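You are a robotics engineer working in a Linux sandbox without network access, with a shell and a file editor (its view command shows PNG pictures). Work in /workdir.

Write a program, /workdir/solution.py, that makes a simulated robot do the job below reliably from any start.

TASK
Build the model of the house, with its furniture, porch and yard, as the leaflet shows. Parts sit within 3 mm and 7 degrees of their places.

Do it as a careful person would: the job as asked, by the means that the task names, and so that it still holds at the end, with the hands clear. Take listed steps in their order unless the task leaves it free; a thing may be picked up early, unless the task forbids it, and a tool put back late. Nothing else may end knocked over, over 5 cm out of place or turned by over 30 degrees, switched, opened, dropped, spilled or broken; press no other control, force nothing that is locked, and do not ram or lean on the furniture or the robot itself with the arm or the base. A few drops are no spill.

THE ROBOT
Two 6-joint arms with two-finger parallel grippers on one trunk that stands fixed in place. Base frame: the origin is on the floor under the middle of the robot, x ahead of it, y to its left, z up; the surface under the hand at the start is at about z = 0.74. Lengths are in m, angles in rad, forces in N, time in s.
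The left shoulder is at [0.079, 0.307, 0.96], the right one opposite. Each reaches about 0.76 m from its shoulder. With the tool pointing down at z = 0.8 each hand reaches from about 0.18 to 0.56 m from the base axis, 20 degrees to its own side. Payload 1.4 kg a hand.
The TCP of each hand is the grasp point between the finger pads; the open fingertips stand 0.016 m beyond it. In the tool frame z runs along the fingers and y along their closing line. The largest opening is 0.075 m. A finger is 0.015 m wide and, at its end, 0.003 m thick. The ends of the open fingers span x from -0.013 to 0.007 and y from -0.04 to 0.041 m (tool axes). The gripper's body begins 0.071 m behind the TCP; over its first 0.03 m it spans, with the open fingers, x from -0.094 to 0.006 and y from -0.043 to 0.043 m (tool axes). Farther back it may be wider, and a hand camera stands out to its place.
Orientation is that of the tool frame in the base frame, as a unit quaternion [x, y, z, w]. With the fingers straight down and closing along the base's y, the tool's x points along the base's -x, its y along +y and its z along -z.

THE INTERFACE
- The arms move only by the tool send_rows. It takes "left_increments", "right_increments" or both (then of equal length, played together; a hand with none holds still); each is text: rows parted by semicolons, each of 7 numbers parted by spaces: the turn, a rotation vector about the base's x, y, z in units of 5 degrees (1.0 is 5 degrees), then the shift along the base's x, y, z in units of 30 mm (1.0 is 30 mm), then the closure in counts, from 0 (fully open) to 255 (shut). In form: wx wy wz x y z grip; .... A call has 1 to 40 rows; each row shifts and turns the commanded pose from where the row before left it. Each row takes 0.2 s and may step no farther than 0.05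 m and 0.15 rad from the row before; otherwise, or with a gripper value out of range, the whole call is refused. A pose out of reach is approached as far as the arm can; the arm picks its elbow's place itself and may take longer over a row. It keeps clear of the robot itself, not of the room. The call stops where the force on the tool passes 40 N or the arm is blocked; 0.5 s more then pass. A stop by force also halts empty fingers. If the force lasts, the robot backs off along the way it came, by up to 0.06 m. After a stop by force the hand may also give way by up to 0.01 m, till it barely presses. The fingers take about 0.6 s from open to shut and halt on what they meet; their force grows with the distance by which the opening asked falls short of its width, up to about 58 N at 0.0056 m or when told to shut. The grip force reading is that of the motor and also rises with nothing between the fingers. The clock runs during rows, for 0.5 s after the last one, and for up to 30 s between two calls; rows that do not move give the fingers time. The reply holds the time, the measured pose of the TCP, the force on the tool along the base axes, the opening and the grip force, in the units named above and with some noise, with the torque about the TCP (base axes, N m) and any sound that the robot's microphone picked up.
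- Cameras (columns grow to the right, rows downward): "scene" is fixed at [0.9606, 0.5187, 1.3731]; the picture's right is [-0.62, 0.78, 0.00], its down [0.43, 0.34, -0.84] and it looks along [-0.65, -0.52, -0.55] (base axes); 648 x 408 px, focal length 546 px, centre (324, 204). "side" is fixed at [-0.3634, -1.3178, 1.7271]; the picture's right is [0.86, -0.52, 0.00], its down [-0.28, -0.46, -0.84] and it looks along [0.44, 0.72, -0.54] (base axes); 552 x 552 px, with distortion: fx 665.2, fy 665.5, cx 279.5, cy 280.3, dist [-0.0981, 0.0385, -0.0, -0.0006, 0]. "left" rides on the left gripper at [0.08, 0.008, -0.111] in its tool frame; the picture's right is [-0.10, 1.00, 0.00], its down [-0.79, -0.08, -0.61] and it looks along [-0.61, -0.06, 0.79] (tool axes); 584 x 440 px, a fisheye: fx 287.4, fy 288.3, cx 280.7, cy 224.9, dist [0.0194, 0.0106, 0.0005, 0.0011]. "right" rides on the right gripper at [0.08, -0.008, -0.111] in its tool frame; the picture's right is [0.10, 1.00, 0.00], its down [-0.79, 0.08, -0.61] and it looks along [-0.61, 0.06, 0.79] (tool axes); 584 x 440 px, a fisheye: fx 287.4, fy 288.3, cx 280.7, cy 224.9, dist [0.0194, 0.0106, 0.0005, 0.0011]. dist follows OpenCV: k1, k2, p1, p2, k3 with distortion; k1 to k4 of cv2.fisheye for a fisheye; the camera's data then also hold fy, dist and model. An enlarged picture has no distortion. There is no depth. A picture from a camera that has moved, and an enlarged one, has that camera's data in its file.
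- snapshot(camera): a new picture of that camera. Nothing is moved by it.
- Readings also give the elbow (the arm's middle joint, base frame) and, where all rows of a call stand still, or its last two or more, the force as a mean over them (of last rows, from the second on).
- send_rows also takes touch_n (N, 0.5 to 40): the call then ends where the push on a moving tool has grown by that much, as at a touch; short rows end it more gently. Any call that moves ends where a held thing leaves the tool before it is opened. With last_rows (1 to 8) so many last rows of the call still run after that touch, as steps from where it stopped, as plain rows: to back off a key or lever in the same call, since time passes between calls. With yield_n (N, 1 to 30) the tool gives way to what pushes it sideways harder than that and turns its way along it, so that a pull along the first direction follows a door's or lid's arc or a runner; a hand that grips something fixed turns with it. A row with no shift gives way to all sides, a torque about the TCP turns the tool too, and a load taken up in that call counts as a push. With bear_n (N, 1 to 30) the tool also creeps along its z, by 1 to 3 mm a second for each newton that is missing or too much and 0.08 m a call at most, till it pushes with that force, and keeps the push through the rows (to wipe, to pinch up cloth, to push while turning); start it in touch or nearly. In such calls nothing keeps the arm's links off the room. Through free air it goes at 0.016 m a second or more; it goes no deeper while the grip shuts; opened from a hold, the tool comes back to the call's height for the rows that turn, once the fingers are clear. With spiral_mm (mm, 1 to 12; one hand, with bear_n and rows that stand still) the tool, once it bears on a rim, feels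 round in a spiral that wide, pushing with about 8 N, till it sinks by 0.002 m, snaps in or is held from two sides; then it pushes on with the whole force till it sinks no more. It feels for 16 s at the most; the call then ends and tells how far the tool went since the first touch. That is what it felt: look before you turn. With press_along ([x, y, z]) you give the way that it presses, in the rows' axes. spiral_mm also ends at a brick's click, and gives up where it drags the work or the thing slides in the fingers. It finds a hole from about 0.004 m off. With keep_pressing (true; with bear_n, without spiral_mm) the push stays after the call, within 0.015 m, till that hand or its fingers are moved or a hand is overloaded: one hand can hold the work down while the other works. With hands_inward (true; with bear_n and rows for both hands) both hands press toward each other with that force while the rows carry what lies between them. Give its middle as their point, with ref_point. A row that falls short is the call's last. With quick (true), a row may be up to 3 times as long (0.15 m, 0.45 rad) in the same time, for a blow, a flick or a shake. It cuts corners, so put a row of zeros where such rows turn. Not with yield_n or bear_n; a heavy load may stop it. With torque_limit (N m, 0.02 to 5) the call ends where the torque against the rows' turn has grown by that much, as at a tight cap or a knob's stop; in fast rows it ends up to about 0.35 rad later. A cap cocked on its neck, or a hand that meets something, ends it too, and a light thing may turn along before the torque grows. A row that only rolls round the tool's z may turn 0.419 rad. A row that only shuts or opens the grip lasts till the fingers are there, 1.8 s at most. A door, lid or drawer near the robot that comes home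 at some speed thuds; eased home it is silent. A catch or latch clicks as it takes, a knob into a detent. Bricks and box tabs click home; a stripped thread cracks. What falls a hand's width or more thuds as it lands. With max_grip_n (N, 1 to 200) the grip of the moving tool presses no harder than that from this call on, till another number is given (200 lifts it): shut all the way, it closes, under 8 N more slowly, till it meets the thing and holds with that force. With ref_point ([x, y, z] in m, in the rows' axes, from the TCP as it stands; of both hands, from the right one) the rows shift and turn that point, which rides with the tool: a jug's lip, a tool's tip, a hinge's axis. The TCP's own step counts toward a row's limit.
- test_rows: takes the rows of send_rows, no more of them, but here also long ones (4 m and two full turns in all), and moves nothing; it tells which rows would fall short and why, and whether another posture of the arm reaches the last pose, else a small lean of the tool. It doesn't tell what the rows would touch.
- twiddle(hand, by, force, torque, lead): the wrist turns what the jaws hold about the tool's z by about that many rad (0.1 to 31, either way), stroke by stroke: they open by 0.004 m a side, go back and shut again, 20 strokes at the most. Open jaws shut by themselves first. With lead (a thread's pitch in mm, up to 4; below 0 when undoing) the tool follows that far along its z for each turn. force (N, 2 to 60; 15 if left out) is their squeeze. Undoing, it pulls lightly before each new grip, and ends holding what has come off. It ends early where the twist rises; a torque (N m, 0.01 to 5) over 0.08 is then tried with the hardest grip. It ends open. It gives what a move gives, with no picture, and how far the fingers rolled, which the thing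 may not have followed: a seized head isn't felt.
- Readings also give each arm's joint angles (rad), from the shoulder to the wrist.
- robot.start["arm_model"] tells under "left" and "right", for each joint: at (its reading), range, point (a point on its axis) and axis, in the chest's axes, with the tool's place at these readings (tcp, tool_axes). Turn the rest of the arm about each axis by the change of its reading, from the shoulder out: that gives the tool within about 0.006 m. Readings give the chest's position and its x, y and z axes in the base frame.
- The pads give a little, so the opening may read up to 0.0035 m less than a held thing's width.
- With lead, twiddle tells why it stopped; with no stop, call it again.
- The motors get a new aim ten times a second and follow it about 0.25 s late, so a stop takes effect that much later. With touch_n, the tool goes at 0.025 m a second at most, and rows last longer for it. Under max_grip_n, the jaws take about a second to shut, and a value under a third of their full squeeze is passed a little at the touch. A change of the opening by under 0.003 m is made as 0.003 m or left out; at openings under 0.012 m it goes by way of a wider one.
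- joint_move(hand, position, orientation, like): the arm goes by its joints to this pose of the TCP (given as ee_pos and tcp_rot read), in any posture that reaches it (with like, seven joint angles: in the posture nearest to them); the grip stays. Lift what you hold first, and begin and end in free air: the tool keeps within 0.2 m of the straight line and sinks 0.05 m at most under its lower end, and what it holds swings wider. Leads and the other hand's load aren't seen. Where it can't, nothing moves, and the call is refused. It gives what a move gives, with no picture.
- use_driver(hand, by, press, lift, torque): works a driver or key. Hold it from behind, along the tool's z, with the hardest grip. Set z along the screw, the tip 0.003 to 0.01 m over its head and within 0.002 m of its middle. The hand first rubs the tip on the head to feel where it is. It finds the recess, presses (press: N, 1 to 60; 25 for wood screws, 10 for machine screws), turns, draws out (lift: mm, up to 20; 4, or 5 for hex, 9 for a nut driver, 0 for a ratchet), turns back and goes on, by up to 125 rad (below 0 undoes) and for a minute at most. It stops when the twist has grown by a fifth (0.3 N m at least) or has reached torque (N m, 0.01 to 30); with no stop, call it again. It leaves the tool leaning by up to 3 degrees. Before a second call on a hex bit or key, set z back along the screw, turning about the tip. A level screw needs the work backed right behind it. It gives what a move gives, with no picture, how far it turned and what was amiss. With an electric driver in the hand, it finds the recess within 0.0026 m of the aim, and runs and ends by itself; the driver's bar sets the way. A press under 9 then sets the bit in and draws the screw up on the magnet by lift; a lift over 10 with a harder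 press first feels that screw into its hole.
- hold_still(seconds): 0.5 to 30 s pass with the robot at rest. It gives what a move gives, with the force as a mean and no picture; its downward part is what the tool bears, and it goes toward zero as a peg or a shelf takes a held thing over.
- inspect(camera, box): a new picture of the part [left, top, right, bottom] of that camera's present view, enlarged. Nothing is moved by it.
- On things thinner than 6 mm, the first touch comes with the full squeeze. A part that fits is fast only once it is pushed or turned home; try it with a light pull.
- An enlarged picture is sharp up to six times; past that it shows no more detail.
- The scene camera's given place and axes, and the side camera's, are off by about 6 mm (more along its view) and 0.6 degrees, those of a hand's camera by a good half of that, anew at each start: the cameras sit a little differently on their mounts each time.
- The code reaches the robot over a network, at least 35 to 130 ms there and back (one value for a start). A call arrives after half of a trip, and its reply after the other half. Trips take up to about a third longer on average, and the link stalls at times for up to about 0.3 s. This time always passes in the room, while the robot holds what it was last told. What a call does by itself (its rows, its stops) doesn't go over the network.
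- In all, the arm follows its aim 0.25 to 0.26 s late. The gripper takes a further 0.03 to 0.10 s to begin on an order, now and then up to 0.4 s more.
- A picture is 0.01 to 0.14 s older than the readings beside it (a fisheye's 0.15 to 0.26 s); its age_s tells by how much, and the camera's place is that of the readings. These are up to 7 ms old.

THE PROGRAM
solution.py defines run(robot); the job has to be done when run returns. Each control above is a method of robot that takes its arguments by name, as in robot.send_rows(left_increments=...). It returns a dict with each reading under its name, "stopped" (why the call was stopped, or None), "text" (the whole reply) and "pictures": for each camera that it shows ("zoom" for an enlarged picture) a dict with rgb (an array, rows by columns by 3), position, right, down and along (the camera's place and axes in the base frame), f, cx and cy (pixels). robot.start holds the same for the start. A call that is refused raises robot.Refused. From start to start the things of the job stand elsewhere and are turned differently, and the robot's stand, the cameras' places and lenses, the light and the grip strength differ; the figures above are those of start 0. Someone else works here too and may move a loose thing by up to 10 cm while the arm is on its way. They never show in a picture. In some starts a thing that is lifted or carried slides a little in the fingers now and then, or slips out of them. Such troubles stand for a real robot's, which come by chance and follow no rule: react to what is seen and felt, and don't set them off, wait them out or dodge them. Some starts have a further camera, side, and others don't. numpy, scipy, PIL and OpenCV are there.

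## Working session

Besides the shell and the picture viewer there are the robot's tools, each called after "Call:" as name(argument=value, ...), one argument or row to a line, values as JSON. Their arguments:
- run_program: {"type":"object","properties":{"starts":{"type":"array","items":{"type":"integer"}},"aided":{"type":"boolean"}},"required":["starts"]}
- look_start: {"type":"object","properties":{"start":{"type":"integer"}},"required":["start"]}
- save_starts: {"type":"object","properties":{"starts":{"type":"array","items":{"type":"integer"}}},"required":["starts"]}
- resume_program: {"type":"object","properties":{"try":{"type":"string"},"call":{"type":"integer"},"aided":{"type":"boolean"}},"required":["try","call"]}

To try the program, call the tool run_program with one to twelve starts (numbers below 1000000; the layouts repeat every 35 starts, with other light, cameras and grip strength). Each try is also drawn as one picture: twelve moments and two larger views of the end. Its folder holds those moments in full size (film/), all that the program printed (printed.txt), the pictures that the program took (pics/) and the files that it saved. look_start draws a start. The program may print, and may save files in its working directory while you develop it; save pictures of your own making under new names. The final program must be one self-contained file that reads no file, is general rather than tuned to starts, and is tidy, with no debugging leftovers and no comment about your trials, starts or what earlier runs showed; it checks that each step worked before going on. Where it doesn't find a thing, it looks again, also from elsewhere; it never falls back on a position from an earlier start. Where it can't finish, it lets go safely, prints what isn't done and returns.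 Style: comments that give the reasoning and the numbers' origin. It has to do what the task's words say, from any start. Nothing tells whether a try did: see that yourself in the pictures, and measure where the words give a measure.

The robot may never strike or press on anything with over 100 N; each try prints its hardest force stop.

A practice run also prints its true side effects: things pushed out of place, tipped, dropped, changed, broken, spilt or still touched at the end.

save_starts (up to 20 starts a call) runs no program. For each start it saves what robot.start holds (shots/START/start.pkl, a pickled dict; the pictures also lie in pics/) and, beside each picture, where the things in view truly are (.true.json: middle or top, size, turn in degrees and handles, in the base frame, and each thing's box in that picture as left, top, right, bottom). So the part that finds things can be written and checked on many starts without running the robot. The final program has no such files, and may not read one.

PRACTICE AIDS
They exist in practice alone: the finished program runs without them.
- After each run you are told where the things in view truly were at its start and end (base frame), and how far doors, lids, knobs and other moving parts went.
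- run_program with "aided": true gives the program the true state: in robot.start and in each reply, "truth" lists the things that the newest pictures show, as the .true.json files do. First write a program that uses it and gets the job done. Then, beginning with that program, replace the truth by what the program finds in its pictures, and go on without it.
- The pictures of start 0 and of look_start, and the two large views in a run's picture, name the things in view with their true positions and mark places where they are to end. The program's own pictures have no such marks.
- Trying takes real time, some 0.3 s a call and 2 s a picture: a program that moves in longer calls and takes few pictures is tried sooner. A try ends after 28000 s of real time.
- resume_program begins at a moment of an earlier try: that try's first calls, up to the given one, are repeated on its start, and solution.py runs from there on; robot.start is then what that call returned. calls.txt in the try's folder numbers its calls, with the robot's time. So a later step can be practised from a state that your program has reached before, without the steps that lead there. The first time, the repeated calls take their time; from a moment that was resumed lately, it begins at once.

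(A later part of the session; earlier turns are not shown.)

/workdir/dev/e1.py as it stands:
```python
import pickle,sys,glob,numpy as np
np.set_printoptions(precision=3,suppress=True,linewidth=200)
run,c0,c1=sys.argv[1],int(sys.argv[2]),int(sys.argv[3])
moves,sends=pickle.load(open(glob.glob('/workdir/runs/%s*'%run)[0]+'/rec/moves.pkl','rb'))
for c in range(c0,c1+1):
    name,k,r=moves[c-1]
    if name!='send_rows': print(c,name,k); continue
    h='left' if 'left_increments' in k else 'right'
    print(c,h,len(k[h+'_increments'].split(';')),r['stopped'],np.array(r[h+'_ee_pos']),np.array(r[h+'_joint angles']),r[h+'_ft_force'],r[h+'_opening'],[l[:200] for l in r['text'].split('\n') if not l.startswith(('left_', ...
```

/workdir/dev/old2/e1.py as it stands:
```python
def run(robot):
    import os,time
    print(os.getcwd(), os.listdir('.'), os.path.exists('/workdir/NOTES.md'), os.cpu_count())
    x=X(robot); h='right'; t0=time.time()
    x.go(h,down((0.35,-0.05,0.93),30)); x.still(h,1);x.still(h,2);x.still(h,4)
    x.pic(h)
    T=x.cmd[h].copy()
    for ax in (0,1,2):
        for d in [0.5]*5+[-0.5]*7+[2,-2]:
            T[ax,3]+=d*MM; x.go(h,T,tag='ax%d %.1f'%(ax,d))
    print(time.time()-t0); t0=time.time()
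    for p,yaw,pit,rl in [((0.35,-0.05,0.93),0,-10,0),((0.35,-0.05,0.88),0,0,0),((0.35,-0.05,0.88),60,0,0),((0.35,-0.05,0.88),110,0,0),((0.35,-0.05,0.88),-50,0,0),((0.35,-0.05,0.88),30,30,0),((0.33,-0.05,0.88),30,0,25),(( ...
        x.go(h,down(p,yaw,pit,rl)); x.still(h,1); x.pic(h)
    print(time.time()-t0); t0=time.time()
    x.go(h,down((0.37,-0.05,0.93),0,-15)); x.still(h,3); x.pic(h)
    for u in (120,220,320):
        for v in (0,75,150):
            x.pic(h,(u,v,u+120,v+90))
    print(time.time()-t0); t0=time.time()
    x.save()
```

Call:
run_program(
  starts=[230,210,211,213,215,216,217,219],
)

```text
start 230: the program ran to its end; ended at 2483 s after 1023 calls; force stops 0; side effects: none; picture: runs/037_start230/film.png
truly, at the start (base frame, m): model lawn base middle [0.345, -0.05, 0.76], turned -90.0 degrees; brick doorway wall middle [0.245, 0.2, 0.788], turned -90.0 degrees; long brick wall middle [0.335, 0.2, 0.788], turned -90.0 degrees; short brick wall middle [0.44, 0.135, 0.788], turned 0.0 degrees; short brick wall middle [0.44, 0.225, 0.788], turned 0.0 degrees; long blue wall middle [0.2, 0.2, 0.788], turned -90.0 degrees; long blue wall middle [0.29, 0.2, 0.788], turned -90.0 degrees; short blue wall middle [0.44, 0.18, 0.788], turned 0.0 degrees; short blue wall middle [0.44, 0.27, 0.788], turned 0.0 degrees; tiny dining table middle [0.215, 0.335, 0.764], turned -90.0 degrees; tiny sofa middle [0.469, 0.435, 0.752], turned 50.0 degrees; tiny bed middle [0.483, 0.301, 0.764], turned -95.0 degrees; porch column middle [0.47, -0.44, 0.785], turned -90.0 degrees; porch column middle [0.26, -0.44, 0.785], turned -90.0 degrees; porch roof middle [0.34, 0.437, 0.752], turned -128.0 degrees; model tree middle [0.316, -0.413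, 0.782], turned -126.0 degrees
truly, at the end (base frame, m): model lawn base middle [0.345, -0.05, 0.76], turned -90.0 degrees; brick doorway wall middle [0.321, -0.05, 0.798], turned -90.0 degrees; long brick wall middle [0.425, -0.051, 0.798], turned -90.0 degrees; short brick wall middle [0.373, -0.122, 0.798], turned 0.0 degrees; short brick wall middle [0.373, 0.022, 0.798], turned 0.0 degrees; long blue wall middle [0.426, -0.05, 0.871], turned -90.0 degrees; long blue wall middle [0.322, -0.05, 0.871], turned -90.0 degrees; short blue wall middle [0.374, -0.122, 0.871], turned 0.0 degrees; short blue wall middle [0.374, 0.022, 0.871], turned 0.0 degrees; tiny dining table middle [0.373, -0.082, 0.778], turned 90.0 degrees; tiny sofa middle [0.385, -0.022, 0.778], turned -90.0 degrees; tiny bed middle [0.374, -0.092, 0.851], turned -90.0 degrees; porch column middle [0.293, -0.069, 0.795], turned 90.0 degrees; porch column middle [0.293, -0.031, 0.795], turned 1.0 degrees; porch roof middle [0.293, -0.05, 0.833], turned 90.0 degrees; model tree middle [0.279, 0.05, 0.796], turned 117.0 degrees
TROUBLE c661 step 14 the bed does not show before the left hand
TROUBLE c708 step 14 the bed is caught on its way down
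seated 20 worst [1.9 3.1] confirms 12
time 2277 calls 1023 mem 439

start 210: the program ran to its end; ended at 2038 s after 918 calls; force stops 0; side effects: none; picture: runs/037_start210/film.png
truly, at the start (base frame, m): model lawn base middle [0.345, -0.031, 0.76], turned -94.0 degrees; brick doorway wall middle [0.245, 0.2, 0.788], turned -90.0 degrees; long brick wall middle [0.335, 0.2, 0.788], turned -90.0 degrees; short brick wall middle [0.44, 0.135, 0.788], turned 0.0 degrees; short brick wall middle [0.44, 0.225, 0.788], turned 0.0 degrees; long blue wall middle [0.2, 0.2, 0.788], turned -90.0 degrees; long blue wall middle [0.29, 0.2, 0.788], turned -90.0 degrees; short blue wall middle [0.44, 0.18, 0.788], turned 0.0 degrees; short blue wall middle [0.44, 0.27, 0.788], turned 0.0 degrees; tiny dining table middle [0.215, 0.335, 0.764], turned -90.0 degrees; tiny sofa middle [0.314, 0.432, 0.755], turned 177.0 degrees; tiny bed middle [0.295, 0.365, 0.764], turned 99.0 degrees; porch column middle [0.47, -0.44, 0.785], turned -90.0 degrees; porch column middle [0.26, -0.44, 0.785], turned -90.0 degrees; porch roof middle [0.432, 0.313, 0.761], turned -170.0 degrees; model tree middle [0.315, -0.44, 0.786], turned -90.0 degrees
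truly, at the end (base frame, m): model lawn base middle [0.345, -0.031, 0.76], turned -94.0 degrees; brick doorway wall middle [0.321, -0.029, 0.798], turned -94.0 degrees; long brick wall middle [0.425, -0.036, 0.798], turned -94.0 degrees; short brick wall middle [0.368, -0.105, 0.798], turned -4.0 degrees; short brick wall middle [0.377, 0.039, 0.798], turned -4.0 degrees; long blue wall middle [0.426, -0.037, 0.871], turned -94.0 degrees; long blue wall middle [0.322, -0.03, 0.871], turned -94.0 degrees; short blue wall middle [0.369, -0.105, 0.871], turned -4.0 degrees; short blue wall middle [0.378, 0.039, 0.871], turned -4.0 degrees; tiny dining table middle [0.371, -0.065, 0.778], turned 86.0 degrees; tiny sofa middle [0.387, -0.006, 0.778], turned -94.0 degrees; tiny bed middle [0.371, -0.075, 0.851], turned -94.0 degrees; porch column middle [0.292, -0.047, 0.795], turned -4.0 degrees; porch column middle [0.294, -0.009, 0.795], turned -4.0 degrees; porch roof middle [0.294, -0.028, 0.833], turned 87.0 degrees; model tree middle [0.286, 0.073, 0.796], turned 67.0 degrees
seated 20 worst [1.8 2.6] confirms 7
time 1909 calls 918 mem 439

start 211: the program ran to its end; ended at 2967 s after 1167 calls; force stops 0; side effects: none; picture: runs/037_start211/film.png
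truly, at the start (base frame, m): model lawn base middle [0.345, -0.05, 0.76], turned -90.0 degrees; brick doorway wall middle [0.245, 0.2, 0.788], turned -90.0 degrees; long brick wall middle [0.335, 0.2, 0.788], turned -90.0 degrees; short brick wall middle [0.44, 0.135, 0.788], turned 0.0 degrees; short brick wall middle [0.44, 0.225, 0.788], turned 0.0 degrees; long blue wall middle [0.2, 0.2, 0.788], turned -90.0 degrees; long blue wall middle [0.29, 0.2, 0.788], turned -90.0 degrees; short blue wall middle [0.44, 0.18, 0.788], turned 0.0 degrees; short blue wall middle [0.44, 0.27, 0.788], turned 0.0 degrees; tiny dining table middle [0.239, 0.363, 0.764], turned -140.0 degrees; tiny sofa middle [0.326, 0.317, 0.764], turned -44.0 degrees; tiny bed middle [0.409, 0.365, 0.764], turned 16.0 degrees; porch column middle [0.47, -0.44, 0.785], turned -90.0 degrees; porch column middle [0.26, -0.44, 0.785], turned -90.0 degrees; porch roof middle [0.511, 0.358, 0.761], turned -127.0 degrees; model tree middle [0.369, -0.461, 0.782], turned -140.0 degrees
truly, at the end (base frame, m): model lawn base middle [0.345, -0.05, 0.76], turned -90.0 degrees; brick doorway wall middle [0.321, -0.05, 0.798], turned -90.0 degrees; long brick wall middle [0.425, -0.05, 0.798], turned -90.0 degrees; short brick wall middle [0.373, -0.122, 0.798], turned 0.0 degrees; short brick wall middle [0.373, 0.022, 0.798], turned 0.0 degrees; long blue wall middle [0.426, -0.05, 0.871], turned -90.0 degrees; long blue wall middle [0.322, -0.05, 0.871], turned -90.0 degrees; short blue wall middle [0.374, -0.122, 0.871], turned 1.0 degrees; short blue wall middle [0.373, 0.022, 0.871], turned 0.0 degrees; tiny dining table middle [0.373, -0.082, 0.778], turned -90.0 degrees; tiny sofa middle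 [0.385, -0.022, 0.778], turned -90.0 degrees; tiny bed middle [0.374, -0.092, 0.851], turned -89.0 degrees; porch column middle [0.293, -0.069, 0.795], turned 0.0 degrees; porch column middle [0.293, -0.031, 0.795], turned 0.0 degrees; porch roof middle [0.293, -0.051, 0.833], turned -90.0 degrees; model tree middle [0.407, -0.158, 0.796], turned -108.0 degrees
TROUBLE c161 step 2 the left arm stopped: a pose was out of reach
TROUBLE c182 step 2 the left arm stopped: a pose was out of reach
TROUBLE c206 step 2 the left arm stopped: a pose was out of reach
  !! call 684 stopped in row 18 (right hand): the held thing left the tool; the commanded pose is now the measured one []
TROUBLE c684 step 13 the right arm stopped: stopped in row 18 (right hand): the held thing left the tool; the commanded pose is now the measured one
 RESEAT c776 sign 2.4 6.0
seated 20 worst [1.7 3. ] confirms 25
time 2575 calls 1167 mem 385

start 213: the program ran to its end; ended at 7148 s after 2004 calls; force stops 0; side effects: none; picture: runs/037_start213/film.png
truly, at the start (base frame, m): model lawn base middle [0.345, -0.05, 0.76], turned -90.0 degrees; brick doorway wall middle [0.245, 0.2, 0.788], turned -90.0 degrees; long brick wall middle [0.335, 0.2, 0.788], turned -90.0 degrees; short brick wall middle [0.44, 0.135, 0.788], turned 0.0 degrees; short brick wall middle [0.44, 0.225, 0.788], turned 0.0 degrees; long blue wall middle [0.2, 0.2, 0.788], turned -90.0 degrees; long blue wall middle [0.29, 0.2, 0.788], turned -90.0 degrees; short blue wall middle [0.44, 0.18, 0.788], turned 0.0 degrees; short blue wall middle [0.44, 0.27, 0.788], turned 0.0 degrees; tiny dining table middle [0.215, 0.335, 0.764], turned -90.0 degrees; tiny sofa middle [0.532, 0.362, 0.76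], turned 135.0 degrees; tiny bed middle [0.367, 0.406, 0.762], turned 18.0 degrees; porch column middle [0.47, -0.44, 0.785], turned -90.0 degrees; porch column middle [0.26, -0.44, 0.785], turned -90.0 degrees; porch roof middle [0.468, 0.437, 0.752], turned -98.0 degrees; model tree middle [0.315, -0.44, 0.786], turned -90.0 degrees
truly, at the end (base frame, m): model lawn base middle [0.345, -0.05, 0.76], turned -90.0 degrees; brick doorway wall middle [0.296, -0.05, 0.79], turned -87.0 degrees; long brick wall middle [0.429, -0.05, 0.798], turned -90.0 degrees; short brick wall middle [0.373, -0.126, 0.798], turned 0.0 degrees; short brick wall middle [0.373, 0.055, 0.774], turned 1.0 degrees; long blue wall middle [0.2, 0.2, 0.788], turned -90.0 degrees; long blue wall middle [0.29, 0.2, 0.788], turned -90.0 degrees; short blue wall middle [0.44, 0.18, 0.788], turned 0.0 degrees; short blue wall middle [0.44, 0.27, 0.788], turned 0.0 degrees; tiny dining table middle [0.373, -0.082, 0.778], turned -90.0 degrees; tiny sofa middle [0.385, -0.022, 0.778], turned -90.0 degrees; tiny bed middle [0.309, 0.326, 0.764], turned -89.0 degrees; porch column middle [0.264, -0.069, 0.776], turned 90.0 degrees; porch column middle [0.261, -0.032, 0.776], turned 144.0 degrees; porch roof middle [0.199, -0.056, 0.761], turned 92.0 degrees; model tree middle [0.279, 0.05, 0.796], turned -67.0 degrees
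TROUBLE c528 step 10 the sign does not show before the right hand
TROUBLE c721 step 14 the left arm has no free way
TROUBLE c1151 step 1 not found: long brick wall
TROUBLE c1323 step 1 the bed does not show before the right hand
TROUBLE c1426 step 1 the fingers missed the bed
TROUBLE c1436 step 1 the bed does not show before the right hand
TROUBLE c1513 step 1 the bed needs another grasp
TROUBLE c1528 step 1 the fingers missed the bed
TROUBLE c1575 step 1 the fingers missed the upper floor
TROUBLE c1735 step 1 not found: doorway wall, table
TROUBLE c1845 step 1 not found: table
TROUBLE c2003 step 1 not found: doorway wall, table
seated 3 worst [4.  7.3] confirms 131
time 5382 calls 2004 mem 530

start 215: the program ran to its end; ended at 2392 s after 1041 calls; force stops 0; side effects: none; picture: runs/037_start215/film.png
truly, at the start (base frame, m): model lawn base middle [0.395, -0.1, 0.76], turned -90.0 degrees; brick doorway wall middle [0.295, 0.15, 0.788], turned -90.0 degrees; long brick wall middle [0.385, 0.15, 0.788], turned -90.0 degrees; short brick wall middle [0.49, 0.085, 0.788], turned 0.0 degrees; short brick wall middle [0.49, 0.175, 0.788], turned 0.0 degrees; long blue wall middle [0.25, 0.15, 0.788], turned -90.0 degrees; long blue wall middle [0.34, 0.15, 0.788], turned -90.0 degrees; short blue wall middle [0.49, 0.13, 0.788], turned 0.0 degrees; short blue wall middle [0.49, 0.22, 0.788], turned 0.0 degrees; tiny dining table middle [0.265, 0.285, 0.764], turned -90.0 degrees; tiny sofa middle [0.485, 0.39, 0.755], turned -159.0 degrees; tiny bed middle [0.377, 0.385, 0.755], turned -26.0 degrees; porch column middle [0.52, -0.49, 0.785], turned -90.0 degrees; porch column middle [0.31, -0.49, 0.785], turned -90.0 degrees; porch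 roof middle [0.593, 0.269, 0.757], turned -121.0 degrees; model tree middle [0.373, -0.432, 0.782], turned 2.0 degrees
truly, at the end (base frame, m): model lawn base middle [0.395, -0.1, 0.76], turned -90.0 degrees; brick doorway wall middle [0.371, -0.1, 0.798], turned -90.0 degrees; long brick wall middle [0.475, -0.1, 0.798], turned -90.0 degrees; short brick wall middle [0.423, -0.172, 0.798], turned 0.0 degrees; short brick wall middle [0.423, -0.028, 0.798], turned 0.0 degrees; long blue wall middle [0.475, -0.1, 0.871], turned -90.0 degrees; long blue wall middle [0.371, -0.1, 0.871], turned -90.0 degrees; short blue wall middle [0.422, -0.172, 0.871], turned 0.0 degrees; short blue wall middle [0.423, -0.028, 0.871], turned 0.0 degrees; tiny dining table middle [0.423, -0.132, 0.778], turned -90.0 degrees; tiny sofa middle [0.435, -0.072, 0.778], turned -90.0 degrees; tiny bed middle [0.423, -0.142, 0.851], turned -90.0 degrees; porch column middle [0.343, -0.119, 0.795], turned 0.0 degrees; porch column middle [0.343, -0.081, 0.795], turned 0.0 degrees; porch roof middle [0.343, -0.1, 0.833], turned -90.0 degrees; model tree middle [0.329, 0.0, 0.796], turned -145.0 degrees
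TROUBLE c120 step 1 the sofa sits askew in the fingers
seated 20 worst [2.3 4.3] confirms 11
time 2146 calls 1041 mem 441

start 216: the program ran to its end; ended at 2047 s after 905 calls; force stops 0; side effects: none; picture: runs/037_start216/film.png
truly, at the start (base frame, m): model lawn base middle [0.359, -0.015, 0.76], turned -12.0 degrees; brick doorway wall middle [0.245, 0.2, 0.788], turned -90.0 degrees; long brick wall middle [0.335, 0.2, 0.788], turned -90.0 degrees; short brick wall middle [0.44, 0.135, 0.788], turned 0.0 degrees; short brick wall middle [0.44, 0.225, 0.788], turned 0.0 degrees; long blue wall middle [0.2, 0.2, 0.788], turned -90.0 degrees; long blue wall middle [0.29, 0.2, 0.788], turned -90.0 degrees; short blue wall middle [0.44, 0.18, 0.788], turned 0.0 degrees; short blue wall middle [0.44, 0.27, 0.788], turned 0.0 degrees; tiny dining table middle [0.241, 0.398, 0.764], turned -111.0 degrees; tiny sofa middle [0.491, 0.435, 0.755], turned 27.0 degrees; tiny bed middle [0.403, 0.306, 0.764], turned 85.0 degrees; porch column middle [0.47, -0.44, 0.785], turned -90.0 degrees; porch column middle [0.26, -0.44, 0.785], turned -90.0 degrees; porch roof middle [0.402, 0.38, 0.761], turned -43.0 degrees; model tree middle [0.315, -0.44, 0.786], turned -90.0 degrees
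truly, at the end (base frame, m): model lawn base middle [0.359, -0.015, 0.76], turned -12.0 degrees; brick doorway wall middle [0.354, -0.039, 0.798], turned -12.0 degrees; long brick wall middle [0.376, 0.063, 0.798], turned -12.0 degrees; short brick wall middle [0.436, -0.003, 0.798], turned -102.0 degrees; short brick wall middle [0.295, 0.028, 0.798], turned -102.0 degrees; long blue wall middle [0.377, 0.064, 0.871], turned 168.0 degrees; long blue wall middle [0.355, -0.039, 0.871], turned -12.0 degrees; short blue wall middle [0.436, -0.002, 0.871], turned -102.0 degrees; short blue wall middle [0.295, 0.028, 0.871], turned -102.0 degrees; tiny dining table middle [0.396, 0.005, 0.778], turned 168.0 degrees; tiny sofa middle [0.34, 0.03, 0.778], turned -12.0 degrees; tiny bed middle [0.407, 0.004, 0.851], turned -12.0 degrees; porch column middle [0.367, -0.07, 0.795], turned -11.0 degrees; porch column middle [0.33, -0.062, 0.795], turned -102.0 degrees; porch roof middle [0.349, -0.066, 0.833], turned 168.0 degrees; model tree middle [0.247, -0.058, 0.796], turned -127.0 degrees
seated 20 worst [2. 3.] confirms 9
time 1891 calls 905 mem 440

start 217: the program ran to its end; ended at 2821 s after 1314 calls; force stops 0; side effects: none; picture: runs/037_start217/film.png
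truly, at the start (base frame, m): model lawn base middle [0.345, -0.05, 0.76], turned -90.0 degrees; brick doorway wall middle [0.245, 0.2, 0.788], turned -90.0 degrees; long brick wall middle [0.335, 0.2, 0.788], turned -90.0 degrees; short brick wall middle [0.44, 0.135, 0.788], turned 0.0 degrees; short brick wall middle [0.44, 0.225, 0.788], turned 0.0 degrees; long blue wall middle [0.2, 0.2, 0.788], turned -90.0 degrees; long blue wall middle [0.29, 0.2, 0.788], turned -90.0 degrees; short blue wall middle [0.44, 0.18, 0.788], turned 0.0 degrees; short blue wall middle [0.44, 0.27, 0.788], turned 0.0 degrees; tiny dining table middle [0.244, 0.37, 0.764], turned 25.0 degrees; tiny sofa middle [0.286, 0.441, 0.755], turned 148.0 degrees; tiny bed middle [0.345, 0.343, 0.764], turned 167.0 degrees; porch column middle [0.47, -0.44, 0.785], turned -90.0 degrees; porch column middle [0.26, -0.44, 0.785], turned -90.0 degrees; porch roof middle [0.526, 0.419, 0.752], turned -12.0 degrees; model tree middle [0.315, -0.44, 0.786], turned -90.0 degrees
truly, at the end (base frame, m): model lawn base middle [0.345, -0.05, 0.76], turned -90.0 degrees; brick doorway wall middle [0.321, -0.05, 0.798], turned -90.0 degrees; long brick wall middle [0.425, -0.05, 0.798], turned -90.0 degrees; short brick wall middle [0.373, -0.122, 0.798], turned 0.0 degrees; short brick wall middle [0.373, 0.022, 0.798], turned 0.0 degrees; long blue wall middle [0.425, -0.05, 0.871], turned -90.0 degrees; long blue wall middle [0.321, -0.049, 0.871], turned -90.0 degrees; short blue wall middle [0.373, -0.122, 0.871], turned 0.0 degrees; short blue wall middle [0.373, 0.022, 0.871], turned 0.0 degrees; tiny dining table middle [0.373, -0.082, 0.778], turned 90.0 degrees; tiny sofa middle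 [0.385, -0.022, 0.778], turned -91.0 degrees; porch column middle [0.293, -0.069, 0.795], turned 0.0 degrees; porch column middle [0.293, -0.031, 0.795], turned 0.0 degrees; porch roof middle [0.293, -0.05, 0.833], turned -90.0 degrees; model tree middle [0.407, -0.158, 0.796], turned -160.0 degrees; model tree middle [0.279, 0.05, 0.796], turned 130.0 degrees
TROUBLE c926 step 20 the right arm stopped: a pose was out of reach
TROUBLE c934 step 20 the left arm stopped: a pose was out of reach
TROUBLE c936 step 20 the left arm stopped: a pose was out of reach
TROUBLE c938 step 20 the left arm stopped: a pose was out of reach
TROUBLE c982 step 20 the chimney pot did not go in
TROUBLE c1029 step 20 the chimney pot did not go in
TROUBLE c1085 step 20 the chimney pot did not go in
TROUBLE c1147 step 20 the chimney pot did not go in
TROUBLE c1222 step 20 the chimney pot did not go in
seated 20 worst [2.  2.1] confirms 18
time 2698 calls 1314 mem 385

start 219: the program ran to its end; ended at 2220 s after 979 calls; force stops 0; side effects: none; picture: runs/037_start219/film.png
truly, at the start (base frame, m): model lawn base middle [0.395, -0.1, 0.76], turned -90.0 degrees; brick doorway wall middle [0.295, 0.15, 0.788], turned -90.0 degrees; long brick wall middle [0.385, 0.15, 0.788], turned -90.0 degrees; short brick wall middle [0.49, 0.085, 0.788], turned 0.0 degrees; short brick wall middle [0.49, 0.175, 0.788], turned 0.0 degrees; long blue wall middle [0.25, 0.15, 0.788], turned -90.0 degrees; long blue wall middle [0.34, 0.15, 0.788], turned -90.0 degrees; short blue wall middle [0.49, 0.13, 0.788], turned 0.0 degrees; short blue wall middle [0.49, 0.22, 0.788], turned 0.0 degrees; tiny dining table middle [0.285, 0.342, 0.764], turned -171.0 degrees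; tiny sofa middle [0.417, 0.294, 0.764], turned 104.0 degrees; tiny bed middle [0.466, 0.383, 0.755], turned 100.0 degrees; porch column middle [0.52, -0.49, 0.785], turned -90.0 degrees; porch column middle [0.31, -0.49, 0.785], turned -90.0 degrees; porch roof middle [0.349, 0.367, 0.758], turned -100.0 degrees; model tree middle [0.373, -0.38, 0.782], turned -163.0 degrees
truly, at the end (base frame, m): model lawn base middle [0.395, -0.1, 0.76], turned -90.0 degrees; brick doorway wall middle [0.371, -0.1, 0.798], turned -90.0 degrees; long brick wall middle [0.475, -0.101, 0.798], turned -90.0 degrees; short brick wall middle [0.423, -0.172, 0.798], turned 0.0 degrees; short brick wall middle [0.423, -0.028, 0.798], turned 0.0 degrees; long blue wall middle [0.476, -0.101, 0.871], turned -90.0 degrees; long blue wall middle [0.371, -0.1, 0.871], turned -90.0 degrees; short blue wall middle [0.423, -0.173, 0.871], turned 0.0 degrees; short blue wall middle [0.424, -0.028, 0.871], turned 0.0 degrees; tiny dining table middle [0.423, -0.132, 0.778], turned -90.0 degrees; tiny sofa middle [0.435, -0.072, 0.778], turned -90.0 degrees; tiny bed middle [0.424, -0.143, 0.851], turned -90.0 degrees; porch column middle [0.343, -0.119, 0.795], turned 0.0 degrees; porch column middle [0.343, -0.081, 0.795], turned 90.0 degrees; porch roof middle [0.343, -0.1, 0.833], turned 90.0 degrees; model tree middle [0.329, 0.0, 0.796], turned -35.0 degrees
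seated 20 worst [2.1 2.7] confirms 10
time 2047 calls 979 mem 385
```

```bash
cd /workdir/dev; ls; ls ../runs | tail -20; wc -l [a-h]_*.py
```

```text
a1.py
a2.py
a3.py
a4.py
a5.py
a6.py
a7.py
a8.py
a9.py
a_geom.py
b1.py
b2.py
b3.py
b4.py
b5.py
b6.py
b7.py
b8.py
b_parts.py
bm.py
bm2.py
bm_cases.pkl
c1.py
c2.py
c3.py
c4.py
c5.py
c6.py
c7.py
c8.py
c_arm.py
d1.py
d2.py
d3.py
d_fit.py
e.py
e1.py
e2.py
e3.py
e4.py
e5.py
e6.py
e7.pkl
e7.py
e8.py
e9.py
e_find.py
ed.py
ends.py
f_plan.py
g_eyes.py
h_build.py
j1.py
j2.py
j3.py
j4.py
j5.py
k1.py
k10.py
k2.py
k3.py
k4.py
k5.py
k6.py
k7.py
k8.py
k9.py
lg
mk
mkfinal
mount1.pkl
mv.py
n.py
ntools.py
old
old10
old11
old12
old13
old14
old2
old5
old6
old7
old8
old9
old_g_eyes.txt
p1.py
p2.py
p3.py
p4.py
p5.py
p6.py
p7.py
pl
rec
sf.py
t1.py
t2.py
u1.py
u2.py
u3.py
u4.py
u5.py
u6.py
u7.py
u8.py
u9.py
unused.py
v1.py
v2.py
v3.py
v4.py
v5.py
v6.py
v7.py
v8.py
v9.py
w1.py
w2.py
w3.py
w4.py
w5.py
w6.py
w7.py
w8.py
x1.py
x2.py
y1.py
y2.py
y3.py
y4.py
y5.py
z_exp.py
z_lay.py
z_log.py
z_mov.py
z_run.py
034_start85
035_start124
035_start159
035_start89
036_start177
036_start183
036_start185
036_start195
036_start197
036_start199
036_start200
036_start202
037_start210
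037_start211
037_start213
037_start215
037_start216
037_start217
037_start219
037_start230
   341 a_geom.py
   188 b_parts.py
   354 c_arm.py
   266 d_fit.py
   221 e_find.py
   302 f_plan.py
   483 g_eyes.py
   507 h_build.py
  2662 total
```

```bash
cd /workdir/dev; ./pl 037_start213 500 1200 | uniq | cut -c1-200 | head -120
```

```text
  confirm long_bric 0.30 [0.2 0.7 -0.1 -0.7 0 0.2] there seated
T521 r sign L10
  ! c528 step 10 the sign does not show before the right hand
  confirm sign 0.29 [0.2 -0.1 -0.3 -0.3 0.7 -0.1] there
T533 r sign L0 shut 35.4 34.3 [-0.2 0.1 0.1 0.5 -0.4 -0.8]
P541 r sign L0 m 0.5 0.4 [-0.1 -0.1 0.1 -0.4 -1.7 12.8] [0.5 0 -0.1 0.5 0.4 0.5] [0.3 -0.2 0 0.5 0.2 0.1]
T565 r tree L0 shut 24.6 33.4 [0 0 -0.1 0.3 -0.1 0.1]
P576 r tree L0 m 0.7 0.2 [0.1 0.4 -0.2 -1 0.7 12.4] [-0.3 0 0.2 0.6 -0.5 2 ] [-0.2 0 0.3 0.6 0 0.2]
T610 r tree L0 shut 24.8 33.3 [0 0.2 0.1 0 -0.1 -1.5]
P620 r tree L0 m 0.5 0.2 [-0.3 -0.3 -0.1 1.3 0 10.5] [-0.3 0 0 0.1 0 1.1] [0.1 -0.2 0.6 0 0.2 0.5]
INSPECT c645
T660 r upper_flo L10 shut 31.6 35.4 [-0.1 -0.1 0 0.1 1.6 0 ]
P670 r upper_flo L10 m 0.5 0.3 [0 0 0.2 0.5 -0.6 13.2] [0.3 0.2 0 -1.1 1 2.8] [0.1 0 0.3 -0.2 0.4 0.3]
INSPECT c693
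T713 l bed L22 shut 48.3 34.1 [0.1 -0.2 0 0.7 0.4 -0.7]
P720 l bed L10
  ! c721 step 14 the left arm has no free way
P721 l bed L10 m 2.2 0.2 [-1.4 0.7 -0.7 -13.3 -13 8.7] [0.4 6 -0.1 -37.2 -23.5 -7.1] [0 0 -0.2 -0.9 -1.6 0 ]
  confirm column 0.16 [0.3 -11.4 -0.3 -0.2 0.2 -2.5] there
  confirm upper_flo 0.23 [0.8 6.8 4.2 -8.8 9.7 -11.5] there seated
  confirm short_bri 0.12 [-24 -7.9 6.4 -5.1 12.9 -9.5] NOT THERE seated
  confirm upper_flo 0.27 [-1.5 -0.4 -1.5 -2.5 10.4 -12 ] there seated
  confirm doorway_w 0.30 [-0.2 -19.6 0.3 -1.2 0 2.8] there
  confirm upper_flo 0.24 [-4.3 7.4 -1.6 -5.3 13.2 -17.2] there seated
  confirm long_bric 0.36 [-1 12.2 0.6 -0.8 -0.2 2 ] there
  confirm upper_flo 0.23 [2 6.7 0 -8.4 8.9 -11 ] there seated
  confirm porch_roo 0.68 [-0.4 -12.6 -0.1 -11.2 0.5 -0.3] there
  confirm column 0.42 [-0.5 -11.5 -1 0.2 0 -4 ] there
  confirm upper_flo 0.28 [1.2 9.2 0.4 -6.1 4.5 -17.1] there
  confirm column 0.24 [-16.9 4.5 -23 5.4 5.5 -6.7] NOT THERE
  confirm bed 0.09 [0.8 -2.1 0.8 0 0.2 0.3] NOT THERE seated
  confirm sofa 0.13 [7.1 13.3 8.4 -1.8 0.6 9.1] NOT THERE seated
  confirm doorway_w 0.24 [-0.3 -1.1 -0.4 0.5 -0.2 0.8] NOT THERE
  confirm long_bric 0.18 [-12.2 112.2 -122.2 -49.9 1.3 139.2] NOT THERE
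  confirm lawn_base 0.26 [0.3 0 0.3 -0.8 0.1 0.1] NOT THERE
  confirm doorway_w 0.25 [87.1 14 -15.6 42.1 -4.2 -163.2] NOT THERE
  confirm long_bric 0.29 [0.6 11.3 3.8 -9.4 0 -1.8] there
  confirm long_bric 0.36 [-7 9.3 0.1 -20.4 14.8 5.6] there
  confirm short_bri 0.21 [-0.3 -22.9 -5.5 17.9 -3.4 16.2] NOT THERE
  confirm short_bri 0.31 [-65 -74.4 67.7 -3 -14.8 40.5] there
  confirm short_bri 0.26 [60.6 58.5 73.8 65.5 -26.1 -7.2] NOT THERE
  confirm short_bri 0.21 [90.5 -8.2 5.8 -9.2 29.6 28.5] NOT THERE
  confirm column 0.26 [2.9 -29 32.7 0.9 -15.1 93.2] NOT THERE
  confirm column 0.26 [55.8 -83.7 -97.7 55.7 7.6 -4.9] NOT THERE
  confirm column 0.28 [11.9 -172.3 32 8.5 -10.4 42.7] there
  confirm column 0.22 [6.6 92.4 12.1 7.1 17.9 -51.3] NOT THERE
  confirm sofa 0.32 [-0.5 -51.2 -3.3 17.7 -14.5 2.2] there
  confirm column 0.29 [-115.4 126 29.8 18.6 13.4 45.5] there
  confirm short_bri 0.33 [-4.5 -9.6 3.2 4.8 2.5 10.9] there
  confirm lawn_base 0.33 [0.1 0.6 1.5 -2.3 1 -0.9] there
  confirm column 0.35 [-3.4 0.2 -11.5 -1.7 -15.6 -10.8] there
  confirm doorway_w 0.33 [-0.4 -7.2 0.1 7.6 0 2 ] there
  confirm sofa 0.34 [-17.9 -17.7 -12.6 -2.9 -0.4 6.4] there
  confirm column 0.27 [-5.8 26.8 -9.8 0.1 -1.9 -4.5] NOT THERE
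  confirm bed 0.22 [-51.6 1 167.2 3.8 -16.1 2.2] NOT THERE
  confirm sofa 0.24 [-62.8 19.9 -11.9 1.5 9.2 -11.3] NOT THERE
  confirm bed 0.18 [131.1 -120.7 -5.3 4.8 -0.4 -19.1] NOT THERE
  confirm doorway_w 0.24 [-170.1 -4.3 -15.4 9.7 30.7 -64 ] NOT THERE
  confirm column 0.33 [-100.5 -8.1 11 19.5 -0.1 1.4] there
  confirm long_bric 0.31 [2.4 -14.4 3.3 -4.4 8 8.5] there
  confirm short_bri 0.41 [9 -0.7 7 -10.5 -1.9 -3.9] there
  confirm column 0.21 [1.7 1.4 -11.5 -0.3 1.3 -3.5] NOT THERE
  confirm doorway_w 0.42 [-1.1 -15.7 -1.7 9.8 0.6 3.2] there
  ! c1151 step 1 not found: long brick wall
  confirm short_bri 0.53 [-0.3 -0.4 0 -0.6 0.3 0.9] there seated
  confirm tree 0.54 [-0.2 0.1 33.2 -0.3 0.1 0.2] there seated
  confirm tree 0.55 [0.2 -0.3 -1.2 0.2 -0.3 0.1] there seated
  confirm column 0.22 [9.6 -0.8 -3 -0.9 0.7 1.1] NOT THERE
  confirm table 0.34 [-14.9 -10.9 -11.8 18.1 2.4 1.9] there
  confirm sign 0.25 [-0.4 -0.6 -0.5 0.1 -0.5 0.4] there seated
```

```bash
cd /workdir/dev; ./lg 037_start213 700 740 | cut -c1-260 | head -120; python3 e1.py 037_start213 712 730
```

```text
  m130 c704 p[253] ok 0.4s lawn_base 0.68/113 | cam[0 0 0 0.4 0.2 0 ]
   travel left 4 8.7s [-0.6 -0.6 0 4.5 1.2 4.2]
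  m131 c709 p[254] ok 0.4s lawn_base 0.66/92 | cam[0.1 -0.1 0.1 0.4 0.5 0.3]
   travel right 3 7.3s [-0.1 0.1 0.1 2.1 -1.7 2.7]
  m132 c713 p[255] ok 0.5s lawn_base 0.67/66 | cam[0.1 -0.2 0 0.3 0 0.4]
   refit sofa 0.42 [0 0 0 0 0 0] misfit 0.8 2.0
   refit table 0.42 [0 0 0 0 0 0] misfit 0.7 0.9
   refit doorway_w 0.67 [0 0.3 0.1 -0.5 -0.3 -0.5] misfit 1.2 0.2
   refit long_bric 0.57 [0 1.1 -0.4 -0.6 0.5 0 ] misfit 1.3 0.5
   refit short_bri 0.70 [2.6 0 0 0 1.4 -0.2] misfit 0.5 2.9
   refit short_bri 0.62 [-2.3 0.1 -0.7 0.5 -0.4 0 ] misfit 0.6 2.3
   refit column 0.59 [-1.4 0.2 1.2 0.2 -0.5 0 ] misfit 0.4 2.0
   refit column 0.58 [1.1 -1.9 1.2 1.3 0.9 0 ] misfit 0.4 2.8
   refit porch_roo 0.71 [0.2 -0.6 0 0.4 0.3 0.3] misfit 0.9 0.4
   refit sign 0.71 [0.6 1.4 0.3 -0.9 0.6 0.4] misfit 0.4 1.4
   refit tree 0.64 [2.6 -1.3 -1.3 0.7 1.3 -0.3] misfit 0.7 3.0
   refit tree 0.58 [-0.3 -0.7 -0.7 0.8 -0.1 -0.2] misfit 0.9 0.9
   refit upper_flo 0.74 [0 -0.1 0.1 0.1 0.3 0.1] misfit 0.7 0.4
STEP c713 t1364 mem 442
 TAKE c713 left bed (370.4 394.2 756.7 yaw 16.8 lean 23.5) width 48.3 lean 22 [0 0 9]
   travel left 1 1.6s [0.1 0.3 0.2 0.6 0.5 -1.3]
  m133 c716 p[256] ok 0.4s bed 0.68/186 | cam[0.1 0 0 -0.3 0.7 0.3] bed[0.4 -0.2 -0.7 0 1 -0.5]
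   glide c717 38 [-0.2 0 -0.1 1.6 -1.2 0.7] lead [-5 0 16 -13 1 -6] F [0 1 1]
   fix c718 3 [-0.1 0.2 -0.1 -0.6 -0.5 -0.7] lead [-3 -4 15 -13 5 -6] F [-1 -1 1]
   shut 48.3 34.1 [0.1 -0.2 0 0.7 0.4 -0.7]
   glide c720 19 [0 0.1 0 -0.8 -0.3 -1 ] lead [-4 -15 4 5 4 -5] F [0 0 0]
STEP c720 t1377 mem 442
 PUT c720 left bed seat (368.0 -100.6 844.6 yaw -90.6 lean 0.2) lean 10
TROUBLE c721 step 14 the left arm has no free way
STEP c721 t1388 mem 442
 PUT c721 left bed seat (368.0 -100.6 844.6 yaw -90.6 lean 0.2) lean 10
   travel left 2 16.3s [-0.1 -0.8 -0.1 -0.8 -0.2 6.7]
   travel right 1 2.9s [-0.1 -0.3 -0.2 2.5 -1.2 -2.7]
   fixed 0.68 [-0.1 -0.2 -0.1 -3.5 2.2 -0.6]
   fixed 0.67 [-0.1 0 0 -0.6 1.5 0.5]
  m134 c727 p[257, 258, 259] ok 1.5s lawn_base 0.66/71 bed 0.68/485 | cam[0.2 -0.1 0 0.1 0.4 0.7] cam[0.1 -0.1 -0.1 -0.5 -0.4 -0.1] cam[0 0.1 0 2 2.1 -0.7] bed[-0.4 0.7 1 -0.7 0.3 -0.7]
     rel [1.6 0.9 -0.6 -0.8 0.9 31 ]
   fix c728 8 [0.4 -0.3 -0.6 -1 -1.7 -4.5] lead [1 -29 37 -25 -6 3] F [0 0 -1]
   glide c729 8 [-0.4 -0.4 -0.1 0.5 -1.2 5.9] lead [1 -33 49 -34 -6 3] F [1 -3 0]
   fix c730 6 [-0.3 0 -0.1 -0.3 -1.4 0.9] lead [-2 -23 48 -30 -2 4] F [-7 9 -2]
   fixed 0.68 [0 0.1 0 0.7 -1.6 1.1]
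   fixed 0.68 [0 0 0 0 0 0.1]
  m135 c733 p[260, 261, 262] ok 2.4s lawn_base 0.65/49 bed 0.69/344 | cam[0.2 0.1 0.1 -0.2 0.1 -0.7] cam[0 0 0 0.2 0.1 -0.7] cam[0 -0.1 0 -2.4 -0.3 -0.3] bed[-1.8 -4.4 0.8 0.3 0.9 0.1]
     rel [1.3 -4.5 0.4 0.4 -0.1 11.5]
   fix c734 1 [-1.7 0 0.4 2 0.7 -1.8] lead [7 5 -25 17 12 4] F [0 0 -2]
   fix c735 3 [-0.3 -0.4 0.2 -1.5 4.3 -1.3] lead [6 94 -202 110 5 3] F [4 -5 0]
   fix c736 5 [0.2 0.1 0 -4.8 7.6 -3.6] lead [6 218 -461 239 -1 2] F [2 -2 0]
   fix c737 10 [-0.3 -0.2 0 -9.1 12.8 -3.9] lead [7 438 -910 471 -1 4] F [-5 8 -2]
712 right 32 None [ 0.367 -0.098  0.919] [ 0.45   0.613  0.     1.3    1.339  1.101 -0.744] [-2.1, -1.0, -1.0] 0.0567 ["right joints allow a turn about the tool's z of: [2.967, -1.222]"]
713 snapshot {'camera': 'right'}
714 left 2 None [0.242 0.422 0.982] [-0.595 -0.065  0.     1.874  1.299  1.567  0.   ] [1.0, 0.3, -0.5] 0.0626 ["left joints allow a turn about the tool's z of: [2.094, -2.094]"]
715 left 17 None [0.358 0.428 0.809] [-0.572  0.574  0.     1.838  0.766  1.185 -0.223] [-0.4, -0.3, 0.0] 0.0626 ["left joints allow a turn about the tool's z of: [1.92, -2.269]"]
716 inspect {'camera': 'left', 'box': [144, 42, 391, 290]}
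717 left 10 None [0.365 0.413 0.775] [-0.525  0.644  0.     1.885  0.632  1.178 -0.195] [0.3, 0.6, 1.0] 0.0626 ["left joints allow a turn about the tool's z of: [1.92, -2.269]"]
718 left 2 None [0.363 0.414 0.772] [-0.531  0.649  0.     1.892  0.623  1.183 -0.195] [-1.0, -1.1, 0.6] 0.0626 ["left joints allow a turn about the tool's z of: [1.92, -2.269]"]
719 left 4 None [0.364 0.414 0.771] [-0.529  0.649  0.     1.894  0.616  1.183 -0.195] [1.1, 0.6, 1.7] 0.0483 ["left joints allow a turn about the tool's z of: [1.92, -2.269]"]
720 left 7 None [0.363 0.414 0.79 ] [-0.529  0.602  0.     1.881  0.677  1.183 -0.195] [-0.3, 0.0, -0.4] 0.0483 ["left joints allow a turn about the tool's z of: [1.92, -2.269]"]
721 right 33 None [ 0.247 -0.425  0.982] [-0.593 -0.056  0.     1.866  1.281  1.567  0.007] [1.0, -0.1, -0.1] 0.0567 ["right joints allow a turn about the tool's z of: [2.094, -2.094]"]
722 left 34 None [ 0.482 -0.012  1.132] [ 0.656  0.637  0.     0.518  1.168  1.531 -0.386] [3.2, -1.4, 0.2] 0.0483 ["left joints allow a turn about the tool's z of: [1.571, -2.443]"]
723 left 14 None [ 0.372 -0.095  0.895] [ 0.915  1.03   0.     0.607  1.328  1.45  -0.663] [3.0, -3.5, 1.4] 0.0483 ["left joints allow a turn about the tool's z of: [1.396, -1.047]"]
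724 right 21 None [ 0.288 -0.233  1.029] [ 0.059 -0.321  0.     1.932  1.211  1.052 -0.876] [2.6, -1.3, 2.4] 0.0567 ["right joints allow a turn about the tool's z of: [3.316, -1.047]"]
725 inspect {'camera': 'left', 'box': [159, 79, 379, 299]}
726 inspect {'camera': 'right', 'box': [220, 83, 325, 188]}
727 inspect {'camera': 'scene', 'box': [262, 133, 370, 241]}
728 left 5 None [ 0.372 -0.095  0.883] [ 0.908  1.04   0.     0.635  1.297  1.428 -0.66 ] [-0.3, 0.0, -1.0] 0.0483 ["left joints allow a turn about the tool's z of: [1.396, -2.793]"]
729 left 7 None [ 0.374 -0.095  0.882] [ 0.902  1.012  0.     0.693  1.253  1.421 -0.656] [1.3, -2.7, -0.5] 0.0483 ["left joints allow a turn about the tool's z of: [1.396, -2.793]"]
730 left 2 None [ 0.372 -0.096  0.876] [ 0.904  1.018  0.     0.705  1.243  1.417 -0.656] [-7.4, 9.4, -1.6] 0.0483 ["left joints allow a turn about the tool's z of: [1.396, -2.793]"]
```

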